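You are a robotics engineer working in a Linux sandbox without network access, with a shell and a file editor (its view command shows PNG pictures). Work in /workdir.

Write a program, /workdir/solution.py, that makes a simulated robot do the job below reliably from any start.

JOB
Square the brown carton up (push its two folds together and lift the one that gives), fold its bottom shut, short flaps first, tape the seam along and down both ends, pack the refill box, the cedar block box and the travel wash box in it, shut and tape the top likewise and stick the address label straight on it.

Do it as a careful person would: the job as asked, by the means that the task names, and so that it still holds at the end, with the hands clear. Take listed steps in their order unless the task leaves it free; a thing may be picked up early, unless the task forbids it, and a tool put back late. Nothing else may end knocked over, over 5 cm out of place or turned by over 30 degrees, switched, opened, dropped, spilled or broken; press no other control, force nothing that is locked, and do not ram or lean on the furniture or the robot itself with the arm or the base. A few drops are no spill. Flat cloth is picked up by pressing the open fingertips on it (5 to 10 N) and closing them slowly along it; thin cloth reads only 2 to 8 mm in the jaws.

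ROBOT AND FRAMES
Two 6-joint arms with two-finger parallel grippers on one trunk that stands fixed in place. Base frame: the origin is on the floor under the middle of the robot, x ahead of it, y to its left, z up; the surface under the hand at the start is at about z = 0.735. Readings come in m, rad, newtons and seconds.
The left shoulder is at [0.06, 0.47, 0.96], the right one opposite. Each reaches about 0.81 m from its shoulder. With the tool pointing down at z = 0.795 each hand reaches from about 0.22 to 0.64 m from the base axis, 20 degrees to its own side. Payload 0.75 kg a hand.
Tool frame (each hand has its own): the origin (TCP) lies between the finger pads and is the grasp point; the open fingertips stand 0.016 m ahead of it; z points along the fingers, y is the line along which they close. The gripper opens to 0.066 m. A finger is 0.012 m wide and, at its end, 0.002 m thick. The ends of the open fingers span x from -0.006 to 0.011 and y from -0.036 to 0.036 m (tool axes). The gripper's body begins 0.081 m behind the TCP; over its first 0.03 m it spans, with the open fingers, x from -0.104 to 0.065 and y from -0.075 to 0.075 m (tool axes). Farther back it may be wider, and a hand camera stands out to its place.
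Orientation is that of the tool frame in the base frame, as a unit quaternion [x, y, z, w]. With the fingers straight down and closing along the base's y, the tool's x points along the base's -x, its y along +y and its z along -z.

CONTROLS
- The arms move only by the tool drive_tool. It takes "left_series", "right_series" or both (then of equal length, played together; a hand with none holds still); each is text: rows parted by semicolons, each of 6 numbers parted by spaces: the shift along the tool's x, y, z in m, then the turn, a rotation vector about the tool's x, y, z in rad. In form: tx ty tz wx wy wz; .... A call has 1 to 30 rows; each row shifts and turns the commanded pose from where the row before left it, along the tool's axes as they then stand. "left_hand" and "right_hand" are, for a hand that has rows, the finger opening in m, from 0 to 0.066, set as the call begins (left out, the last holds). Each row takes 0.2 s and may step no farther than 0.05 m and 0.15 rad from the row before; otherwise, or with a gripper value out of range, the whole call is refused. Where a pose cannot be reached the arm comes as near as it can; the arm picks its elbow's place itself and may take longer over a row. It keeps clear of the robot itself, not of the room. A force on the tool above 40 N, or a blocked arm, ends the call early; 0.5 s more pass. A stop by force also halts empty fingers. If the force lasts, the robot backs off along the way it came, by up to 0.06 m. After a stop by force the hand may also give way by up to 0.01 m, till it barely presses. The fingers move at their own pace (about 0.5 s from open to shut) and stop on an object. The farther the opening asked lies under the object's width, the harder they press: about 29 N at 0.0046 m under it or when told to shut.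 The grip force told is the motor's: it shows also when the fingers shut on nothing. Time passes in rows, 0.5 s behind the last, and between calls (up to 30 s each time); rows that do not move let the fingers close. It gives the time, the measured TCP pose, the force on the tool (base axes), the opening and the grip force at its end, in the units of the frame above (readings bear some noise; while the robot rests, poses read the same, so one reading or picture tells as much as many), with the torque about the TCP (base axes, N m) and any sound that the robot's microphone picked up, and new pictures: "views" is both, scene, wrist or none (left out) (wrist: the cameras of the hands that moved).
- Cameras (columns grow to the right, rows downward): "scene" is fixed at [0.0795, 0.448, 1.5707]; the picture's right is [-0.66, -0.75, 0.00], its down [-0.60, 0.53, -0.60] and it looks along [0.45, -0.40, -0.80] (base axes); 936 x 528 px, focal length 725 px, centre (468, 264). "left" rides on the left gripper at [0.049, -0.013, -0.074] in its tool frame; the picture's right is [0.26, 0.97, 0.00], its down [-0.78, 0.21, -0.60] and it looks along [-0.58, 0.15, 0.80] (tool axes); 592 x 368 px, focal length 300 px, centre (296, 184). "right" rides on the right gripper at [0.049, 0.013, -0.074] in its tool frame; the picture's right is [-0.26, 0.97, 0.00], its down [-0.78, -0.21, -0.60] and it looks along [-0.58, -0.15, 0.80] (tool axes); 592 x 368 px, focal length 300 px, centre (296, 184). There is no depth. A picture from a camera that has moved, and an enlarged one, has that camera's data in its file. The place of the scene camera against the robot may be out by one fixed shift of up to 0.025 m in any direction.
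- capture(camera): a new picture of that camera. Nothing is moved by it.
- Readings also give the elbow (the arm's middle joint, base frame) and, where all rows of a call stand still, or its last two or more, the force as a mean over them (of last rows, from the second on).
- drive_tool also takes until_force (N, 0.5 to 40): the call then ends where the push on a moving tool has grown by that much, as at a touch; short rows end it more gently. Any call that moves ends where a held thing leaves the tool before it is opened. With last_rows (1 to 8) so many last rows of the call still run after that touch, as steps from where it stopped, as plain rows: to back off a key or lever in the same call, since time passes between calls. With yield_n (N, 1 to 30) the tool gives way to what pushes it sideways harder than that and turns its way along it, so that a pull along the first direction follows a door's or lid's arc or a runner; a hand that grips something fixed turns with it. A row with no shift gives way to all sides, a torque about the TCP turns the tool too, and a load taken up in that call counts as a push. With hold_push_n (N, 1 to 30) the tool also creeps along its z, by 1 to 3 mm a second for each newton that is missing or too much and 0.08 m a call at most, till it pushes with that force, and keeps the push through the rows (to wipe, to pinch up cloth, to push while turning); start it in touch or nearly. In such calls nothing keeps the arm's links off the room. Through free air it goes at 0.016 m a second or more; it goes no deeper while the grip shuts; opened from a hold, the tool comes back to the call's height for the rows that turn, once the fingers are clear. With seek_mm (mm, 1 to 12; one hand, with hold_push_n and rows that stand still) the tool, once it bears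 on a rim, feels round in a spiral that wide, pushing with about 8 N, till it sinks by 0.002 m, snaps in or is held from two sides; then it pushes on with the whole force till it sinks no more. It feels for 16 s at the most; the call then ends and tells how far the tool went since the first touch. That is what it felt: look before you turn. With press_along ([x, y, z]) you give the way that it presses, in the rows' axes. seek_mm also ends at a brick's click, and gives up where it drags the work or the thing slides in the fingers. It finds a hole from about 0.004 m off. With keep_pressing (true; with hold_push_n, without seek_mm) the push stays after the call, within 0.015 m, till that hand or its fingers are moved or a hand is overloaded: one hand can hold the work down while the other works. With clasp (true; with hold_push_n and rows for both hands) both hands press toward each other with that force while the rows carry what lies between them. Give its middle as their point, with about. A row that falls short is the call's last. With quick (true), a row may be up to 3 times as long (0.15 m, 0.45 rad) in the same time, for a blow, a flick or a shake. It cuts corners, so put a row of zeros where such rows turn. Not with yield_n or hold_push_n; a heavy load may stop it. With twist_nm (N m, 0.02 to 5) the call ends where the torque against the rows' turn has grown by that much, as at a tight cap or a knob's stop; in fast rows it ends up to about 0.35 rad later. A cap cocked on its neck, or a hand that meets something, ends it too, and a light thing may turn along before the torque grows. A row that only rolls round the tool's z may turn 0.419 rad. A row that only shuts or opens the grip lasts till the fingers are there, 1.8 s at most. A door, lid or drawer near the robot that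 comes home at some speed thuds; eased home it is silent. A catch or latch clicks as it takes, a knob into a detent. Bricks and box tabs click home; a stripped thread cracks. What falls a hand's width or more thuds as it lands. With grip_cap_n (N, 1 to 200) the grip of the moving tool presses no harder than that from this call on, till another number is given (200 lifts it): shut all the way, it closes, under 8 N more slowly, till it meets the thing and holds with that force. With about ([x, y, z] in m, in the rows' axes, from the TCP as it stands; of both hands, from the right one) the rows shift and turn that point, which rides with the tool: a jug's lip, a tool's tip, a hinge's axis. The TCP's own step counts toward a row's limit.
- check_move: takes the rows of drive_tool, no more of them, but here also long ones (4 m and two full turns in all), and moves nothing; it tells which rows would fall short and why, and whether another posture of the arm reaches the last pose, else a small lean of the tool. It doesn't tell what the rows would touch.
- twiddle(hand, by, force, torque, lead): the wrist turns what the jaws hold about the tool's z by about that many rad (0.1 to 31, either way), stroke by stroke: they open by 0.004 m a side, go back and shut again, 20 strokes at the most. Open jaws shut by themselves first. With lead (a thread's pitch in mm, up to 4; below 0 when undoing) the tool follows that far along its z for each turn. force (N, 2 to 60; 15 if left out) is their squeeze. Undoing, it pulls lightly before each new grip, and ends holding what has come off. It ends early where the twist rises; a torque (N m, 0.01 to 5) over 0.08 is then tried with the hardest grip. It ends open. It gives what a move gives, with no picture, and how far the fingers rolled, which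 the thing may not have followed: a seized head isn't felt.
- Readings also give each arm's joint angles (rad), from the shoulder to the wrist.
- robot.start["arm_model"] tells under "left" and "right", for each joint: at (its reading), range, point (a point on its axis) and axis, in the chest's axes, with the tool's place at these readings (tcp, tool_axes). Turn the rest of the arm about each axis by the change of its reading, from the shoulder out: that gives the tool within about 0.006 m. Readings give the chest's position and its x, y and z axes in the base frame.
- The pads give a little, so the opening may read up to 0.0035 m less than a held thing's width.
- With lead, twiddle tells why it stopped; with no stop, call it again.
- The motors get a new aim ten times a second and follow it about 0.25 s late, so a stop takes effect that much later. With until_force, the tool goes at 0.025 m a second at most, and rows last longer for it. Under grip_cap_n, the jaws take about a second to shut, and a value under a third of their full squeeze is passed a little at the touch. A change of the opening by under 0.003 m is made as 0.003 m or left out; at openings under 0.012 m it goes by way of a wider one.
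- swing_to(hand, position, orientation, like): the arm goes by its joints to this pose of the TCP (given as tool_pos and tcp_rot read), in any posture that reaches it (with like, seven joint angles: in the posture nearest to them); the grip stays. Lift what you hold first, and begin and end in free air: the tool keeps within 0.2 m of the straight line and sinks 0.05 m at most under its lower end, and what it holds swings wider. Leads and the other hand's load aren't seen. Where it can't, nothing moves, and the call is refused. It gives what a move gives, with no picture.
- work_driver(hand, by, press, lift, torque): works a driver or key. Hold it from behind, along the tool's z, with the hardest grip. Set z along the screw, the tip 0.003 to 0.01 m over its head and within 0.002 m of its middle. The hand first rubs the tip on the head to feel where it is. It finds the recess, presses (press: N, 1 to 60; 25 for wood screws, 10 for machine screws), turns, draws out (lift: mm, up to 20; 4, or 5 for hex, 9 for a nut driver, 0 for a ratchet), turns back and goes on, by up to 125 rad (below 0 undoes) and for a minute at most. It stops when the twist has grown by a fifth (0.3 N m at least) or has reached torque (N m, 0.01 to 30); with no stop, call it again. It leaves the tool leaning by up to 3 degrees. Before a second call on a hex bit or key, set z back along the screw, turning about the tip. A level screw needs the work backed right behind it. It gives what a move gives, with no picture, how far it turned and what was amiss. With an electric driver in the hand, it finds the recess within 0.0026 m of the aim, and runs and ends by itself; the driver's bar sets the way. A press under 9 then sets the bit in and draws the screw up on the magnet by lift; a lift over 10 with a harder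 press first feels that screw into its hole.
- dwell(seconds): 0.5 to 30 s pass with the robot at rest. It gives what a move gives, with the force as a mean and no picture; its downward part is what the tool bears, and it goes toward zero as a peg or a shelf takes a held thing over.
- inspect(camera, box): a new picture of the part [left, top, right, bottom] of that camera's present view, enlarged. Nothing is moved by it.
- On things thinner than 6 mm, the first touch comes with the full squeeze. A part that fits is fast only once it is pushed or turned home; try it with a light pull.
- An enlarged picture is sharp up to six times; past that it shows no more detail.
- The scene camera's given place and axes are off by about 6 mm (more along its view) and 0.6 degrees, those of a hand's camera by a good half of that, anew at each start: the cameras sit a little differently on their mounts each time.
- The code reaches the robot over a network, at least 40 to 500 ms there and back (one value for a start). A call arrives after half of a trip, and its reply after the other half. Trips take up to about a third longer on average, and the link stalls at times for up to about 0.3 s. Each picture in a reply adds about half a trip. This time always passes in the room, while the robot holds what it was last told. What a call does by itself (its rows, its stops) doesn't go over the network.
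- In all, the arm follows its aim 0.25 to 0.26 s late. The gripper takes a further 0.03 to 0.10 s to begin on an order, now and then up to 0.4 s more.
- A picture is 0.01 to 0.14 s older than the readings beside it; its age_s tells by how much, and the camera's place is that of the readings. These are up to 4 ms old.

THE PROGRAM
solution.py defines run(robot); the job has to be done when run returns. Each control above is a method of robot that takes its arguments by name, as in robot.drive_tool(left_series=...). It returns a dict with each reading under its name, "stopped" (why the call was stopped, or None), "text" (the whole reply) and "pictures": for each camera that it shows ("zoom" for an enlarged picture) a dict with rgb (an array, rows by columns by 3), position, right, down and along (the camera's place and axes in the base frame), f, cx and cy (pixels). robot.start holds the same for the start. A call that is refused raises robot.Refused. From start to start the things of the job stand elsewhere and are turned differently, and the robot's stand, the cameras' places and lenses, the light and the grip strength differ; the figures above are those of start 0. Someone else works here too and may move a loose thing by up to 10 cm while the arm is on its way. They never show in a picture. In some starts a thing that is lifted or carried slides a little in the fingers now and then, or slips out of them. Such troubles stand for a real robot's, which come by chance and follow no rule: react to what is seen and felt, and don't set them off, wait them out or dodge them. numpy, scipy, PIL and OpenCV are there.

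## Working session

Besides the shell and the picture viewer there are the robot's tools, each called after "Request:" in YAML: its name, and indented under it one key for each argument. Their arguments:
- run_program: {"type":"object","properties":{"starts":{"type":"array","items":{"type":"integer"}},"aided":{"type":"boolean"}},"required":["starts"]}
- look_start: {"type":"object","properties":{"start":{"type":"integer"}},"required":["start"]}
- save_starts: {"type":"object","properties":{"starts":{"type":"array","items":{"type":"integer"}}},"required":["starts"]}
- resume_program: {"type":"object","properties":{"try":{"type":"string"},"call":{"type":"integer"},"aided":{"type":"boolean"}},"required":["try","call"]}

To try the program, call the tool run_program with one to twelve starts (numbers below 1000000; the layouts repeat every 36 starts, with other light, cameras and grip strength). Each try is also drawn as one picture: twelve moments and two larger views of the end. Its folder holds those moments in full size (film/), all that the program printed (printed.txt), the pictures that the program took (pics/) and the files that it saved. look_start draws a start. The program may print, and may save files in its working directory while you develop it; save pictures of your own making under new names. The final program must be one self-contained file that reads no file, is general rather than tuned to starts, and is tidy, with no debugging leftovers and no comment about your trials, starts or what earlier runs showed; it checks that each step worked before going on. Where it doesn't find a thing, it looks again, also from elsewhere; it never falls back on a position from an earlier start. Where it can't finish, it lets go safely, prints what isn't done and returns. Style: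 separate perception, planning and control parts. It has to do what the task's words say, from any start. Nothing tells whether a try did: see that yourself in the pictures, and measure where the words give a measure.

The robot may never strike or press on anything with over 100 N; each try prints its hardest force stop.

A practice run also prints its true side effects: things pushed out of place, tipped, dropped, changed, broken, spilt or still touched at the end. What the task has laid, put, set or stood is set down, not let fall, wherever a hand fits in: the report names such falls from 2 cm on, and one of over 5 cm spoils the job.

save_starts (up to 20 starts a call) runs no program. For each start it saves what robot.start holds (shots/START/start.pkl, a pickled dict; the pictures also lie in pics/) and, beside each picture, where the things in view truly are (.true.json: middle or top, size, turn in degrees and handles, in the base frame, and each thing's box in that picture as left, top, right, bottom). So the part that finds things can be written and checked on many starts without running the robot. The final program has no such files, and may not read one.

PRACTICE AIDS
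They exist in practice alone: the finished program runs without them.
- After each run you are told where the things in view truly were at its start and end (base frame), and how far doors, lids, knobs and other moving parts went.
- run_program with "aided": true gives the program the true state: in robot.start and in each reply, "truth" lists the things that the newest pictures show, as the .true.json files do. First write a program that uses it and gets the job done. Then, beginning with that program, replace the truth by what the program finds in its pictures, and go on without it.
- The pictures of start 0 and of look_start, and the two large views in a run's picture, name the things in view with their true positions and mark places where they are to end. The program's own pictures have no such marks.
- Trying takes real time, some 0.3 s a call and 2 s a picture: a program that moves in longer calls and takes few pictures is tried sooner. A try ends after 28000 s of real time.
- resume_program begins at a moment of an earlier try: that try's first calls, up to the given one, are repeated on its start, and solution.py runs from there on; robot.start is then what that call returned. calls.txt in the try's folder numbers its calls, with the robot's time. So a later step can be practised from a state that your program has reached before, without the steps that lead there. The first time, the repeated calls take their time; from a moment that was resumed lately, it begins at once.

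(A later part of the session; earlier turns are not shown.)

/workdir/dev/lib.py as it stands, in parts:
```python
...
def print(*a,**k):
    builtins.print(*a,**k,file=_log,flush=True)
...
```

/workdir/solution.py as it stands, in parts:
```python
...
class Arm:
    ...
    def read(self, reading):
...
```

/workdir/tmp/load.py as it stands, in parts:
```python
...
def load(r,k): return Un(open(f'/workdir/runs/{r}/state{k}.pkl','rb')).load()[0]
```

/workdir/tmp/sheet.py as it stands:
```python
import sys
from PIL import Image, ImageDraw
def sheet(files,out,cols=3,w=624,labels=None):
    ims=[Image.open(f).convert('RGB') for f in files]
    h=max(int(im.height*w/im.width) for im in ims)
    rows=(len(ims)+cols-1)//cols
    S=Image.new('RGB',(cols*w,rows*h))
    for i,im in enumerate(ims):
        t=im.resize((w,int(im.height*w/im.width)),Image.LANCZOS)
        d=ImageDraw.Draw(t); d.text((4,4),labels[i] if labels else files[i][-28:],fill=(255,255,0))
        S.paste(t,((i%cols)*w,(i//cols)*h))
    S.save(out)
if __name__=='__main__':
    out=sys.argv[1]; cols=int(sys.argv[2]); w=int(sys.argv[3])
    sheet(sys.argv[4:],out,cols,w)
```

Request:
resume_program:
  try: "111_start546"
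  call: 405
  aided: true

```text
start 546: the program ran to its end; ended at 651 s after 3 calls; force stops 0; side effects: parcel is still touched; parcel refills is still touched; parcel back top is still touched; parcel right top is still touched; picture: runs/113_start546/film.png
truly, at the start (base frame, m): brown carton middle [0.354, 0.109, 0.737], turned -103.0 degrees; refill box middle [0.293, 0.401, 0.755], turned -87.0 degrees; brown carton inside top [0.296, 0.123, 0.813], turned -103.0 degrees; cedar block box middle [0.543, 0.263, 0.75], turned 95.0 degrees; travel wash box middle [0.43, 0.377, 0.752], turned 159.0 degrees; address label middle [0.509, -0.293, 0.81], turned -91.0 degrees; brown carton back wall middle [0.319, -0.037, 0.746], turned to 178.0 degrees (shut 90.0, open 0.0); brown carton back bottom flap middle [0.218, -0.013, 0.746], turned to 0.0 degrees (shut 90.0, open 0.0); brown carton back top flap middle [0.42, -0.06, 0.746], turned to 0.0 degrees (shut 90.0, open 0.0); brown carton front bottom flap middle [0.252, 0.133, 0.737], turned to 0.0 degrees (shut 90.0, open 0.0); brown carton left wall middle [0.362, 0.144, 0.743], turned to 2.0 degrees (shut 90.0, open 0.0); brown carton left bottom flap middle [0.264, 0.166, 0.743], turned to 0.0 degrees (shut 90.0, open 0.0); brown carton front top flap middle [0.455, 0.086, 0.737], turned to 0.0 degrees (shut 90.0, open 0.0); brown carton left top flap middle [0.459, 0.121, 0.743], turned to 0.0 degrees (shut 90.0, open 0.0)
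truly, at the end (base frame, m): brown carton middle [0.224, -0.16, 0.802], turned 117.0 degrees; refill box middle [0.358, -0.009, 0.818], turned -68.0 degrees; brown carton inside top [0.293, -0.125, 0.743], turned 117.0 degrees; cedar block box middle [0.543, 0.263, 0.75], turned 95.0 degrees; travel wash box middle [0.422, 0.377, 0.752], turned 135.0 degrees; address label middle [0.509, -0.293, 0.81], turned -91.0 degrees; brown carton back top flap middle [0.343, -0.093, 0.902], turned to 27.6 degrees (shut 90.0, open 0.0); brown carton back wall middle [0.359, -0.085, 0.802], turned to 92.5 degrees (shut 90.0, open 0.0); brown carton right top flap middle [0.24, -0.02, 0.902], turned to -3.8 degrees (shut 90.0, open 0.0); brown carton right wall middle [0.241, -0.022, 0.802], turned to 87.5 degrees (shut 90.0, open 0.0); brown carton back bottom flap middle [0.325, -0.102, 0.737], turned to 90.3 degrees (shut 90.0, open 0.0); brown carton right bottom flap middle [0.26, -0.056, 0.741], turned to 91.2 degrees (shut 90.0, open 0.0); brown carton front top flap middle [0.224, -0.16, 0.906], turned to -0.7 degrees (shut 90.0, open 0.0); brown carton front bottom flap middle [0.259, -0.143, 0.737], turned to 90.3 degrees (shut 90.0, open 0.0); brown carton left top flap middle [0.342, -0.222, 0.902], turned to 0.0 degrees (shut 90.0, open 0.0); brown carton left bottom flap middle [0.323, -0.189, 0.741], turned to 90.6 degrees (shut 90.0, open 0.0)
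truly, parts that move: brown carton back wall turns from 90 (shut) to 0 (open) degrees: 178 at the start, 45 to 178 on the way, 92.5 at the end; brown carton back bottom flap turns from 90 (shut) to 0 (open) degrees: 0 at the start, -10.6 to 90.4 on the way, 90.3 at the end; brown carton back top flap turns from 90 (shut) to 0 (open) degrees: 0 at the start, -1.3 to 27.6 on the way, 27.6 at the end; brown carton front bottom flap turns from 90 (shut) to 0 (open) degrees: 0 at the start, -4.3 to 90.4 on the way, 90.3 at the end; brown carton left wall turns from 90 (shut) to 0 (open) degrees: 2 at the start, 2 to 135 on the way, 87.5 at the end; brown carton left bottom flap turns from 90 (shut) to 0 (open) degrees: 0 at the start, 0 to 159.8 on the way, 90.6 at the end; brown carton front top flap turns from 90 (shut) to 0 (open) degrees: 0 at the start, -0.8 to 3.9 on the way, -0.7 at the end; brown carton left top flap turns from 90 (shut) to 0 (open) degrees: 0 at the start, 0 to 0 on the way, 0 at the end
time: 650.6
left_tool_pos: [0.3537, -0.0122, 0.8728]
left_tcp_rot: [0.545, 0.826, -0.068, 0.125]
left_wrist_force: [6.0, 8.0, 19.3]
left_ft_torque: [-0.66, 0.92, -0.89]
left_grip_width: 0.0445
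left_grasp_force: 12.6
left_joint angles: [1.018, 0.637, 0.0, 1.279, 0.021, 0.942, -0.159]
left_elbow: [0.1789, 0.2778, 1.1661]
right_tool_pos: [0.2531, -0.5491, 1.1027]
right_tcp_rot: [0.015, 1.0, 0.0, -0.003]
right_wrist_force: [1.1, 0.2, -0.2]
right_ft_torque: [0.02, -0.02, -0.04]
right_grip_width: 0.0
right_grasp_force: 25.7
right_joint angles: [-0.386, -0.482, 0.0, 1.888, -0.003, 1.74, -0.358]
right_elbow: [-0.0199, -0.4379, 1.2531]
left joints allow a turn about the tool's z of: [2.793, -3.142]
c
{'name': 'brown carton', 'centre': [0.224, -0.16, 0.802], 'yaw': 117.0, 'tilt': 90}
{'name': 'refill box', 'centre': [0.358, -0.009, 0.818], 'yaw': -68.0, 'tilt': 75}
{'name': 'brown carton back top flap', 'centre': [0.343, -0.093, 0.902], 'now': 27.6}
{'name': 'brown carton back wall', 'centre': [0.359, -0.085, 0.802], 'now': 92.5}
{'name': 'brown carton right top flap', 'centre': [0.24, -0.02, 0.902], 'now': -3.8}
{'name': 'brown carton front top flap', 'centre': [0.224, -0.16, 0.906], 'now': -0.7}
{'name': 'brown carton left top flap', 'centre': [0.342, -0.222, 0.902], 'now': 0.0}
```

Request:
resume_program:
  try: "111_start546"
  call: 400
  aided: true

```text
start 546: the program ran to its end; ended at 644 s after 3 calls; force stops 0; side effects: parcel is still touched; parcel refills is still touched; picture: runs/114_start546/film.png
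truly, at the start (base frame, m): brown carton middle [0.354, 0.109, 0.737], turned -103.0 degrees; refill box middle [0.293, 0.401, 0.755], turned -87.0 degrees; brown carton inside top [0.296, 0.123, 0.813], turned -103.0 degrees; cedar block box middle [0.543, 0.263, 0.75], turned 95.0 degrees; travel wash box middle [0.43, 0.377, 0.752], turned 159.0 degrees; address label middle [0.509, -0.293, 0.81], turned -91.0 degrees; brown carton back wall middle [0.319, -0.037, 0.746], turned to 178.0 degrees (shut 90.0, open 0.0); brown carton back bottom flap middle [0.218, -0.013, 0.746], turned to 0.0 degrees (shut 90.0, open 0.0); brown carton back top flap middle [0.42, -0.06, 0.746], turned to 0.0 degrees (shut 90.0, open 0.0); brown carton front bottom flap middle [0.252, 0.133, 0.737], turned to 0.0 degrees (shut 90.0, open 0.0); brown carton left wall middle [0.362, 0.144, 0.743], turned to 2.0 degrees (shut 90.0, open 0.0); brown carton left bottom flap middle [0.264, 0.166, 0.743], turned to 0.0 degrees (shut 90.0, open 0.0); brown carton front top flap middle [0.455, 0.086, 0.737], turned to 0.0 degrees (shut 90.0, open 0.0); brown carton left top flap middle [0.459, 0.121, 0.743], turned to 0.0 degrees (shut 90.0, open 0.0)
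truly, at the end (base frame, m): brown carton middle [0.243, -0.142, 0.802], turned 128.0 degrees; refill box middle [0.35, -0.002, 0.975], turned -72.0 degrees; brown carton inside top [0.306, -0.094, 0.746], turned 128.0 degrees; cedar block box middle [0.543, 0.263, 0.75], turned 95.0 degrees; travel wash box middle [0.422, 0.377, 0.752], turned 135.0 degrees; address label middle [0.509, -0.293, 0.81], turned -91.0 degrees; brown carton back top flap middle [0.355, -0.048, 0.913], turned to 3.1 degrees (shut 90.0, open 0.0); brown carton right top flap middle [0.23, -0.007, 0.906], turned to -0.0 degrees (shut 90.0, open 0.0); brown carton front top flap middle [0.239, -0.146, 0.906], turned to -0.8 degrees (shut 90.0, open 0.0); brown carton left top flap middle [0.367, -0.184, 0.906], turned to 0.0 degrees (shut 90.0, open 0.0); brown carton back wall middle [0.361, -0.044, 0.809], turned to 92.5 degrees (shut 90.0, open 0.0); brown carton right wall middle [0.234, -0.005, 0.806], turned to 87.5 degrees (shut 90.0, open 0.0); brown carton left wall middle [0.371, -0.182, 0.806], turned to 87.5 degrees (shut 90.0, open 0.0); brown carton back bottom flap middle [0.333, -0.065, 0.742], turned to 90.4 degrees (shut 90.0, open 0.0); brown carton right bottom flap middle [0.26, -0.032, 0.745], turned to 91.8 degrees (shut 90.0, open 0.0); brown carton front bottom flap middle [0.276, -0.117, 0.739], turned to 90.3 degrees (shut 90.0, open 0.0)
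truly, parts that move: brown carton back wall turns from 90 (shut) to 0 (open) degrees: 178 at the start, 45 to 178 on the way, 92.5 at the end; brown carton back bottom flap turns from 90 (shut) to 0 (open) degrees: 0 at the start, -10.6 to 90.4 on the way, 90.4 at the end; brown carton back top flap turns from 90 (shut) to 0 (open) degrees: 0 at the start, -1.3 to 3.1 on the way, 3.1 at the end; brown carton front bottom flap turns from 90 (shut) to 0 (open) degrees: 0 at the start, -4.3 to 90.4 on the way, 90.3 at the end; brown carton left wall turns from 90 (shut) to 0 (open) degrees: 2 at the start, 2 to 135 on the way, 87.5 at the end; brown carton left bottom flap turns from 90 (shut) to 0 (open) degrees: 0 at the start, 0 to 159.8 on the way, 90.8 at the end; brown carton front top flap turns from 90 (shut) to 0 (open) degrees: 0 at the start, -0.8 to 3.9 on the way, -0.8 at the end; brown carton left top flap turns from 90 (shut) to 0 (open) degrees: 0 at the start, 0 to 0 on the way, 0 at the end
time: 643.8
left_tool_pos: [0.3468, -0.0037, 1.0306]
left_tcp_rot: [0.599, 0.792, -0.062, 0.096]
left_wrist_force: [-2.4, 8.1, -4.4]
left_ft_torque: [0.02, -0.2, -0.06]
left_grip_width: 0.045
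left_grasp_force: 12.4
left_joint angles: [1.009, 0.574, 0.0, 0.845, 0.047, 1.499, -0.284]
left_elbow: [0.1729, 0.2898, 1.1801]
right_tool_pos: [0.2531, -0.549, 1.1024]
right_tcp_rot: [0.015, 1.0, 0.0, -0.003]
right_wrist_force: [1.2, 0.2, -0.3]
right_ft_torque: [0.02, -0.03, -0.05]
right_grip_width: 0.0
right_grasp_force: 25.7
right_joint angles: [-0.386, -0.48, 0.0, 1.888, -0.003, 1.74, -0.358]
right_elbow: [-0.0199, -0.4379, 1.2541]
left joints allow a turn about the tool's z of: [2.793, -3.316]
ches
{'name': 'brown carton', 'centre': [0.243, -0.142, 0.802], 'yaw': 128.0, 'tilt': 87}
{'name': 'refill box', 'centre': [0.35, -0.002, 0.975], 'yaw': -72.0, 'tilt': 74}
{'name': 'brown carton back top flap', 'centre': [0.356, -0.048, 0.913], 'now': 3.1}
{'name': 'brown carton right top flap', 'centre': [0.23, -0.007, 0.906], 'now': -0.0}
{'name': 'brown carton front top flap', 'centre': [0.239, -0.146, 0.906], 'now': -0.8}
{'name': 'brown carton left top flap', 'centre': [0.367, -0.184, 0.906], 'now': 0.0}
{'name': 'brown carton back wall', 'centre': [0.361, -0.044, 0.809], 'now': 92.5}
```

```bash
cd /workdir && cp bak/final_111.py solution.py
awk '$2>1130 && $2<1310 {printf "%s:%s:%s  ", $1,$2,substr($4,1,2)}' runs/111_start546/calls.txt; echo; python3 tmp/sheet.py tmp/s1.png 4 400 runs/111_start546/pics/{716_left,719_left,722_left,733_left,737_left,743_right,763_right,767_left,771_left,784_left,787_left,790_left,793_left,799_right,826_right,835_left}.png
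```

```text
684:1132.4:dr  685:1133.2:dr  686:1133.3:ca  687:1134.6:dr  688:1135.5:dr  689:1136.3:dr  690:1137.9:dr  691:1138.7:dr  692:1139.6:dr  693:1141.0:dr  694:1142.4:dr  695:1144.5:dr  696:1145.9:dr  697:1147.4:dr  698:1150.1:dr  699:1152.8:dr  700:1153.6:sw  701:1158.7:dr  702:1159.5:sw  703:1163.6:dr  704:1166.2:dr  705:1167.7:dr  706:1167.8:ca  707:1170.4:dr  708:1172.8:dr  709:1174.2:dr  710:1174.4:ca  711:1177.0:dr  712:1181.4:dr  713:1182.3:dr  714:1182.4:ca  715:1183.6:dr  716:1184.5:dr  717:1186.1:dr  718:1188.0:dr  719:1189.9:dr  720:1190.7:dr  721:1191.6:dr  722:1193.2:dr  723:1194.6:dr  724:1196.2:dr  725:1197.6:dr  726:1197.8:ca  727:1201.2:dr  728:1202.1:dr  729:1202.2:ca  730:1205.2:dr  731:1206.7:dr  732:1206.8:ca  733:1209.2:dr  734:1210.0:dr  735:1210.2:ca  736:1211.4:dr  737:1212.2:dr  738:1213.1:dr  739:1217.4:dr  740:1218.2:dr  741:1218.4:ca  742:1220.4:dr  743:1222.0:dr  744:1222.2:ca  745:1224.2:dr  746:1225.0:dr  747:1225.2:ca  748:1226.4:dr  749:1227.3:dr  750:1228.1:dr  751:1229.6:dr  752:1230.4:dr  753:1231.4:dr  754:1233.0:dr  755:1234.5:dr  756:1236.4:dr  757:1238.4:dr  758:1239.5:dr  759:1242.1:dr  760:1244.8:dr  761:1245.6:sw  762:1250.7:dr  763:1251.6:sw  764:1255.7:dr  765:1258.1:dr  766:1259.5:dr  767:1259.7:ca  768:1262.9:dr  769:1265.3:dr  770:1266.7:dr  771:1266.9:ca  772:1269.5:dr  773:1274.6:dr  774:1275.5:sw  775:1276.4:dr  776:1276.5:ca  777:1277.8:dr  778:1278.8:dr  779:1279.8:dr  780:1281.3:dr  781:1283.0:dr  782:1286.8:dr  783:1287.7:dr  784:1288.5:dr  785:1290.2:dr  786:1291.4:dr  787:1293.2:dr  788:1294.7:dr  789:1294.8:ca  790:1297.7:dr  791:1298.5:dr  792:1298.7:ca  793:1301.7:dr  794:1303.2:dr  795:1303.3:ca  796:1305.1:dr  797:1305.9:dr  798:1306.0:ca  799:1307.9:dr  800:1308.8:dr  
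```

View /workdir/tmp/s1.png

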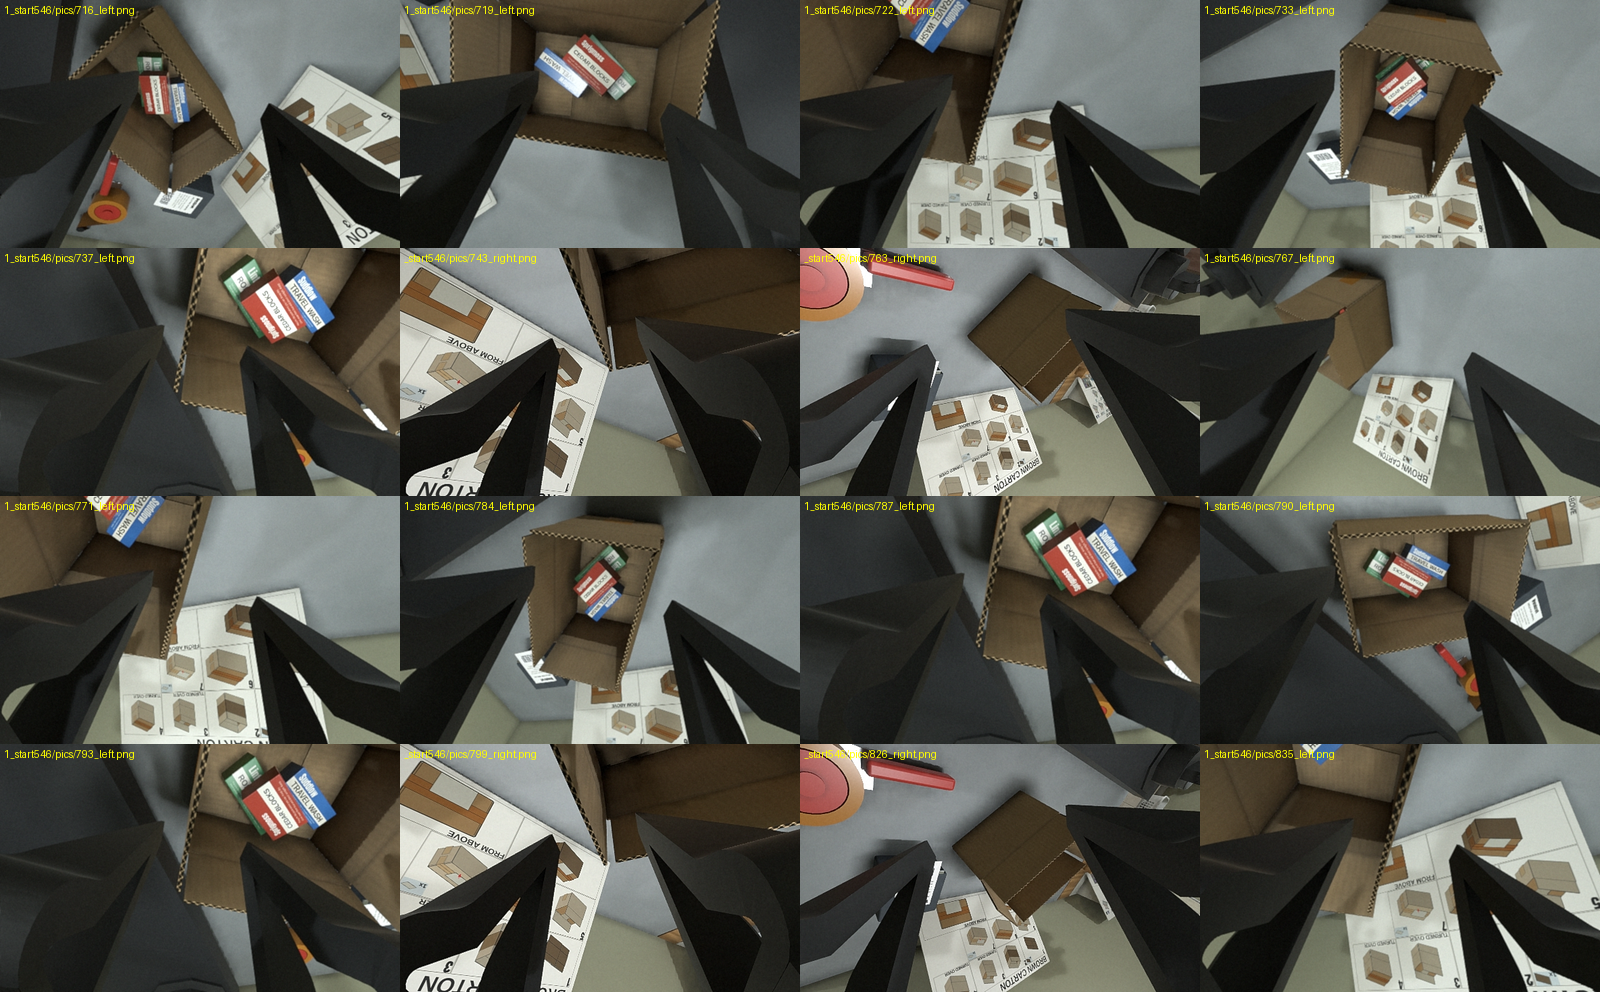

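```bash
cd /workdir && sed -n '/^class Handling/,/def gun_is_at/p' src/g_steps.py; grep -n "BOX_SIZES =" -A3 src/*.py; sed -n '/def seen_inside/,/^    def /p' src/c_vision.py; sed -n '/def route/,/^    def /p' src/d_plan.py; python3 - <<'E'
import json,glob,os
num=lambda f:int(os.path.basename(f).split('_')[0])
for r,lo,hi in (('111_start546',430,695),('112_start546',425,560)):
    print(r,[(num(f),json.load(open(f))['position']) for f in sorted(glob.glob(f'runs/{r}/pics/*_left.json'),key=num) if lo<num(f)<hi and json.load(open(f))['position'][2]<0.96])
E
```

```text
class Handling(Workbench):
    """Taking up and setting down the boxes and the gun."""

    def holds(self, hand, width):
        return abs(self.arms[hand].opening - width + 0.001) < 0.005

    def take_box(self, name, hand, end, grasp):
        """Takes a box and lifts it a little; tells whether it is in the hand."""
        arm, control, size = self.arms[hand], self.control, BOX_SIZES[name]

        def state():
            return np.r_[self.estimate[name][:2], end[2] + wrap(self.estimate[name][2] - end[2], np.pi)]

        control.travel(hand, shifted(box_pose(end, grasp), 0.06 * Z), grip=WIDE_OPEN)
        control.stay([hand], 1)
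        if not self.eyes.glance(hand, name):
            self.eyes.locate(name, hand)
            control.travel(hand, shifted(box_pose(end, grasp), 0.06 * Z))
        if np.linalg.norm(vec(1, 1, 0.1) * (state() - end)) > 0.015:
            return False
        pose = box_pose(state(), grasp)
        control.move(hand, shifted(pose, 0.04 * Z))
        control.settle(hand)
        if control.move(hand, pose, speed=0.015):
            control.settle(hand)
            control.grip(hand, 0, 8, GENTLE_GRIP)
        dev("box", name, grasp, arm.opening, arm.squeeze, arm.pose.p - pose.p)
        if not any(self.holds(hand, width) for width in size[1:]):
            control.grip(hand, WIDE_OPEN)
            control.move(hand, shifted(pose, 0.07 * Z))
            self.estimate.loosen(name, [0.015, 0.015, 0.3])
            self.eyes.locate(name, hand)
            return False
        box = self.world.things[name]
        middle, forward = vec(*state()[:2], TABLE + box.height), heading(state()[2])
        self.world.things[name] = box.resting(int(np.argmin(np.abs(size[1:] - 0.001 - arm.opening))))
        arm.carry(name, [np.r_[(middle + side * (size[0] / 2 - 0.025) * forward - pose.p) @ pose.R, 0.033]
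                         for side in (-1, 0, 1)])
        control.move(hand, shifted(pose, 0.06 * Z), speed=0.015)
        return True

    def move_box(self, name):
        """Carries a box to a free place; it may also find it elsewhere than it was thought to be."""
        move = self.layout.box_move(name)
        if move is None:
            self.eyes.look_down_on(name)
            self.clear_hands()
            return
        hand, end, grasp, place = move
        if not self.take_box(name, hand, end, grasp):
            return
        self.estimate.set(name, place, [0.005, 0.005, 0.06])
        self.set_down(hand, box_pose(place, grasp._replace(rise=0)))
        if hand == "right":
            self.park(hand)

    def set_down(self, hand, pose):
        """Lets go of what the hand holds at a pose, and looks where it then lies."""
        control, name = self.control, self.arms[hand].cargo
        control.travel(hand, shifted(pose, 0.06 * Z))
        control.settle(hand)
        control.move(hand, shifted(pose, -0.001 * Z), speed=0.012)
        self.arms[hand].carry(None)
        self.world.known.add(name)
        control.grip(hand, WIDE_OPEN, 3)
        control.move(hand, shifted(backed_off(pose, 0.05), 0.01 * Z), hold=1)
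        if not self.eyes.glance(hand, name):
            self.eyes.locate(name, hand)

    def gun_is_at(self, state, tolerance):
src/b_shapes.py:7:BOX_SIZES = {"refill box": vec(0.105, 0.046, 0.040),
src/b_shapes.py-8-             "travel wash box": vec(0.090, 0.044, 0.035),
src/b_shapes.py-9-             "cedar block box": vec(0.080, 0.050, 0.030)}
src/b_shapes.py-10-BOX_COLOURS = {"refill box": "green", "travel wash box": "blue", "cedar block box": "red"}
    def seen_inside(self, view, name):
        """How large a patch of a box's colour shows in the open carton, as a share of the box's top."""
        pose = self.camera_pose(view)
        pixels, depth = view.project(pose, np.vstack(self.parts("carton")[4:8]))
        like = colour_map(view.colours, BOX_COLOURS[name]) > 0.5
        patch = paint(np.zeros(view.size, np.uint8), [pixels]) & like
        return patch.sum() * ((depth.max() + 0.1) / view.focal) ** 2 / BOX_SIZES[name][:2].prod()

    def patch(self, view, centre, normal, size):
    def route(self, hand, start, end, ignore=()):
        """Postures between which the arm may move by its joints, the last one being `end`."""
        def clearance(joints):
            return self.clearance(hand, joints, ignore)[:, None]

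        def both(joints):
            return np.c_[clearance(joints), self.over_table(hand, joints)]

        for gaps, spread in ((both, 0.3), (both, 0.5), (clearance, 0.5), (clearance, 0.8)):
            stops = self.try_route(start, end, gaps, spread)
            if stops:
                return stops
        raise Failed(f"there is no free way for the {hand} arm")

    def try_route(self, start, end, gaps, spread, margin=0.035):
111_start546 [(436, [0.2797, 0.415, 0.9035]), (464, [0.2717, 0.4133, 0.9013]), (504, [0.2718, 0.4216, 0.9036]), (547, [0.3506, 0.4296, 0.8746]), (591, [0.5218, 0.3344, 0.8834]), (642, [0.492, 0.2763, 0.8828]), (693, [0.4938, 0.2785, 0.8825])]
112_start546 [(471, [0.2761, 0.4145, 0.904]), (500, [0.3519, 0.4322, 0.8767]), (529, [0.5214, 0.3303, 0.8841])]
```

```bash
cd /workdir && cmp solution.py bak/final_111.py && echo same && wc -l solution.py && python3 -c "import ast;ast.parse(open('solution.py').read());print('parses')" && grep -n "class Filling" -A 230 src/g_steps.py
```

```text
same
3018 solution.py
parses
831:class Filling(Handling, Folding):
832-    def pack(self):
833-        for name in PACKING:
834-            for _ in range(6):
835-                if name in self.packed:
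836-                    break
837-                self.centre_carton()
838-                hold = self.layout.packing_hold(name)
839-                if hold is None:
840-                    self.move_box(name)
841-                elif self.take_box(name, "left", *hold):
842-                    self.put_in(name)
843-            if name not in self.packed:
844-                raise Failed(f"the {name} could not be packed")
845-
846-    def put_in(self, name):
847-        """Lowers the held box into the carton, with the hand along its diagonal, and checks that it is there."""
848-        control, arm, site = self.control, self.arms["left"], self.site()
849-        grasp, rail, upon = PACKING[name]
850-        lean, along = max(grasp.lean, 12), max(rail, -0.02)
851-        floor = 0.008 + max([0] + [2 * self.world.things[other].height + 0.002 for other in upon])
852-
853-        def tips_over(height, lean=grasp.lean, along=rail):
854-            return site.inside(31, lean, along, floor + height + 0.107 * np.cos(np.radians(lean)))
855-
856-        control.travel("left", site.inside(40, 12, -0.02, 0.385))
857-        control.move("left", site.inside(40, 12, -0.02, 0.24))
858-        control.settle("left")
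859-        control.move("left", site.inside(40, 12, -0.02, 0.197), speed=0.01)
860-        dev("rail", site.local(arm.pose.p) - site.local(arm.aim.p), arm.felt[2], arm.opening)
861-        control.move("left", site.inside(31, lean, along, 0.197), turning=0.06)
862-        if self.packed_anyhow:
863-            control.lower_onto("left", tips_over(0.012))
864-        else:
865-            control.move("left", tips_over(0.04, lean, along), speed=0.01)
866-            control.move("left", tips_over(0.03), speed=0.01, turning=0.06)
867-            control.move("left", tips_over(0.012), speed=0.005)
868-        dev("floor", site.local(arm.pose.p) - site.local(arm.aim.p), arm.felt[2], arm.opening, truth=True)
869-        arm.carry(None)
870-        control.grip("left", arm.opening + 0.013, 3)
871-        control.move("left", [shifted(arm.aim, 0.038 * Z), site.inside(31, lean, along, 0.2),
872-                              site.inside(31, lean, along, 0.36)], speed=0.015, hold=1)
873-        self.expect_flaps((0, 0), 0)
874-        self.eyes.locate("carton", "left")
875-        if not self.is_packed(name):
876-            self.world.lose(name, site.centre)
877-            if self.eyes.search(name):
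878-                raise Failed(f"the {name} lies beside the carton")
879-            self.world.stop_seeking(name)
880-        self.packed.add(name)
881-
882-    def is_packed(self, name):
883-        """Tells whether a box shows in the open carton; from straight above, glare may hide its colour."""
884-        for tilt in (0, 18, -18):
885-            site = self.site()
886-            view = self.eyes.look("left", site.area((-0.09, 0.09), (-0.05, 0.05)) + 0.1 * Z, distance=0.26,
887-                                  side=swing(Z, -site.along, tilt))
888-            self.eyes.examine(view, ["carton"], may_have_moved=False)
889-            dev("packed", name, [self.world.seen_inside(view, other) for other in PACKING], box_truth(name, site))
890-            if self.world.seen_inside(view, name) > 0.06:
891-                return True
892-        return False
893-
894-
895-class Labelling(Workbench):
896-    def take_label(self, hold):
897-        """Pinches the label's free edge, peels it off the feeder and brings it over the carton."""
898-        control, arm = self.control, self.arms["right"]
899-        slope = np.tan(np.radians(hold.pitch))
900-
901-        def pose(depth, height):
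902-            return label_grasp(self.world.place("label"), hold, depth, height)
903-
904-        self.approach("right", "label", lambda: pose(-0.02, 0.06), grip=0.03, flipped=hold.flipped)
905-        control.move("right", pose(-0.015, 0.02 * slope), speed=0.015)
906-        control.settle("right")
907-        control.move("right", pose(LABEL_DEPTH, -0.003 * slope), speed=0.008)
908-        control.settle("right")
909-        control.move("right", pose(LABEL_DEPTH, 0.018 * slope), grip=0, speed=0.002, hold=4)
910-        dev("label", hold, arm.opening, arm.squeeze)
911-        arm.carry("label", [vec(0, 0, 0.04, 0.05), vec(0, 0, 0.08, 0.06)])
912-        self.world.known.add("label")
913-        control.move("right", [pose(0.002, 0.005 + 0.018 * slope), pose(-0.008, 0.025)], speed=0.004)
914-        control.move("right", [pose(-0.008, 0.06), pose(0, LABEL_LIFT)], speed=0.008)
915-        dev_zoom(arm.tips, 0.15)
916-        control.travel("right", self.site().label_hold(hold, 0, LABEL_WAIT))
917-        self.estimate.loosen("label", [0.004, 0.004, 0.04])
918-        if self.eyes.examine(self.eyes.zoom(self.world.corners("label")), ["label"], least=GOOD, may_have_moved=False):
919-            arm.carry(None)
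920-            raise Failed("the label stayed on the feeder")
921-
922-    def dab(self, site, along):
923-        pose = site.astride_seam(along, LABEL_ACROSS, 0.002, 28)
924-        self.control.move("left", [shifted(pose, 0.02 * Z), pose], speed=0.01)
925-        self.control.stay(["left"], 3, force={"left": -8 * Z})
926-
927-    def lift_finger(self):
928-        self.control.stay(["left"], 1, force={"left": NO_FORCE})
929-        self.control.shift("left", 0.02 * Z)
930-
931-    def lay_label(self, hold):
932-        """Lowers the label's far end onto the carton, has the left hand stick that down, and lets go."""
933-        control = self.control
934-        self.approach("left", "carton", lambda: self.site().astride_seam(-0.11, LABEL_ACROSS, 0.07, 28), grip=0)
935-        site = self.site()
936-        control.travel("right", site.label_hold(hold, 0, LABEL_WAIT))
937-        control.move("right", site.label_hold(hold, -0.022, 0.09))
938-        control.settle("right")
939-        stops = (-0.022, 0.07), (-0.01, 0.05), (-0.004, 0.035), (0, 0.02), (0, 0.013)
940-        control.move("right", [site.label_hold(hold, *stop) for stop in stops], speed=0.005)
941-        self.arms["right"].carry(None)
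942-        self.label_laid = True
943-        self.estimate.set("stuck label", np.r_[site.at(0, LABEL_ACROSS, 0)[:2], site.state[2]], [0.015, 0.015, 0.15])
944-        self.dab(site, -0.04)
945-        dev_zoom(site.at(0, 0, 0.15), 0.15)
946-        control.grip("right", 0.01, 3)
947-        control.move("right", site.label_hold(hold, 0.03, 0.016), speed=0.005)
948-        control.move("right", site.label_hold(hold, 0.05, 0.08))
949-        self.park("right")
950-        self.lift_finger()
951-
952-    def stick_label(self):
953-        if self.label_laid:
954-            self.approach("left", "carton", lambda: self.site().astride_seam(-0.04, LABEL_ACROSS, 0.07, 28), grip=0)
955-        else:
956-            if not self.arms["right"].cargo:
957-                self.eyes.locate("carton", "right")
958-                self.label_hold = self.layout.label_hold()
959-                self.take_label(self.label_hold)
960-            self.lay_label(self.label_hold)
961-        site = self.site()
962-        for along in (0, 0.04):
963-            self.dab(site, along)
964-            self.lift_finger()
965-        self.control.shift("left", 0.07 * Z - 0.03 * site.along)
966-        self.check_label()
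967-
968-    def check_label(self):
969-        self.world.known.add("stuck label")
970-        try:
971-            self.eyes.locate("stuck label", "left")
972-        except Failed:
973-            self.world.known.discard("stuck label")
974-            self.label_laid = False
975-            raise
976-        self.eyes.examine(self.control.capture("left"), ["carton"], may_have_moved=False)
977-        askew = np.degrees(wrap(self.estimate["stuck label"][2] - self.estimate["carton"][2], np.pi))
978-        dev("stuck", self.site().local(self.world.place("stuck label").p), askew, box_truth("address label", self.site()))
979-        if abs(askew) > 10:
980-            raise Failed(f"the label sticks {abs(askew):.0f} degrees askew")
981-
982-
```

```bash
cd /workdir; ls runs | tail -30; ls aside 2>/dev/null
```

```text
107_start450
107_start451
107_start453
107_start461
107_start462
107_start463
107_start465
107_start466
107_start494
108_start466
109_start452
109_start465
109_start466
109_start538
110_start465
111_start541
111_start545
111_start546
111_start547
111_start549
111_start551
111_start552
111_start553
111_start554
111_start560
111_start565
111_start574
112_start546
113_start546
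114_start546
```

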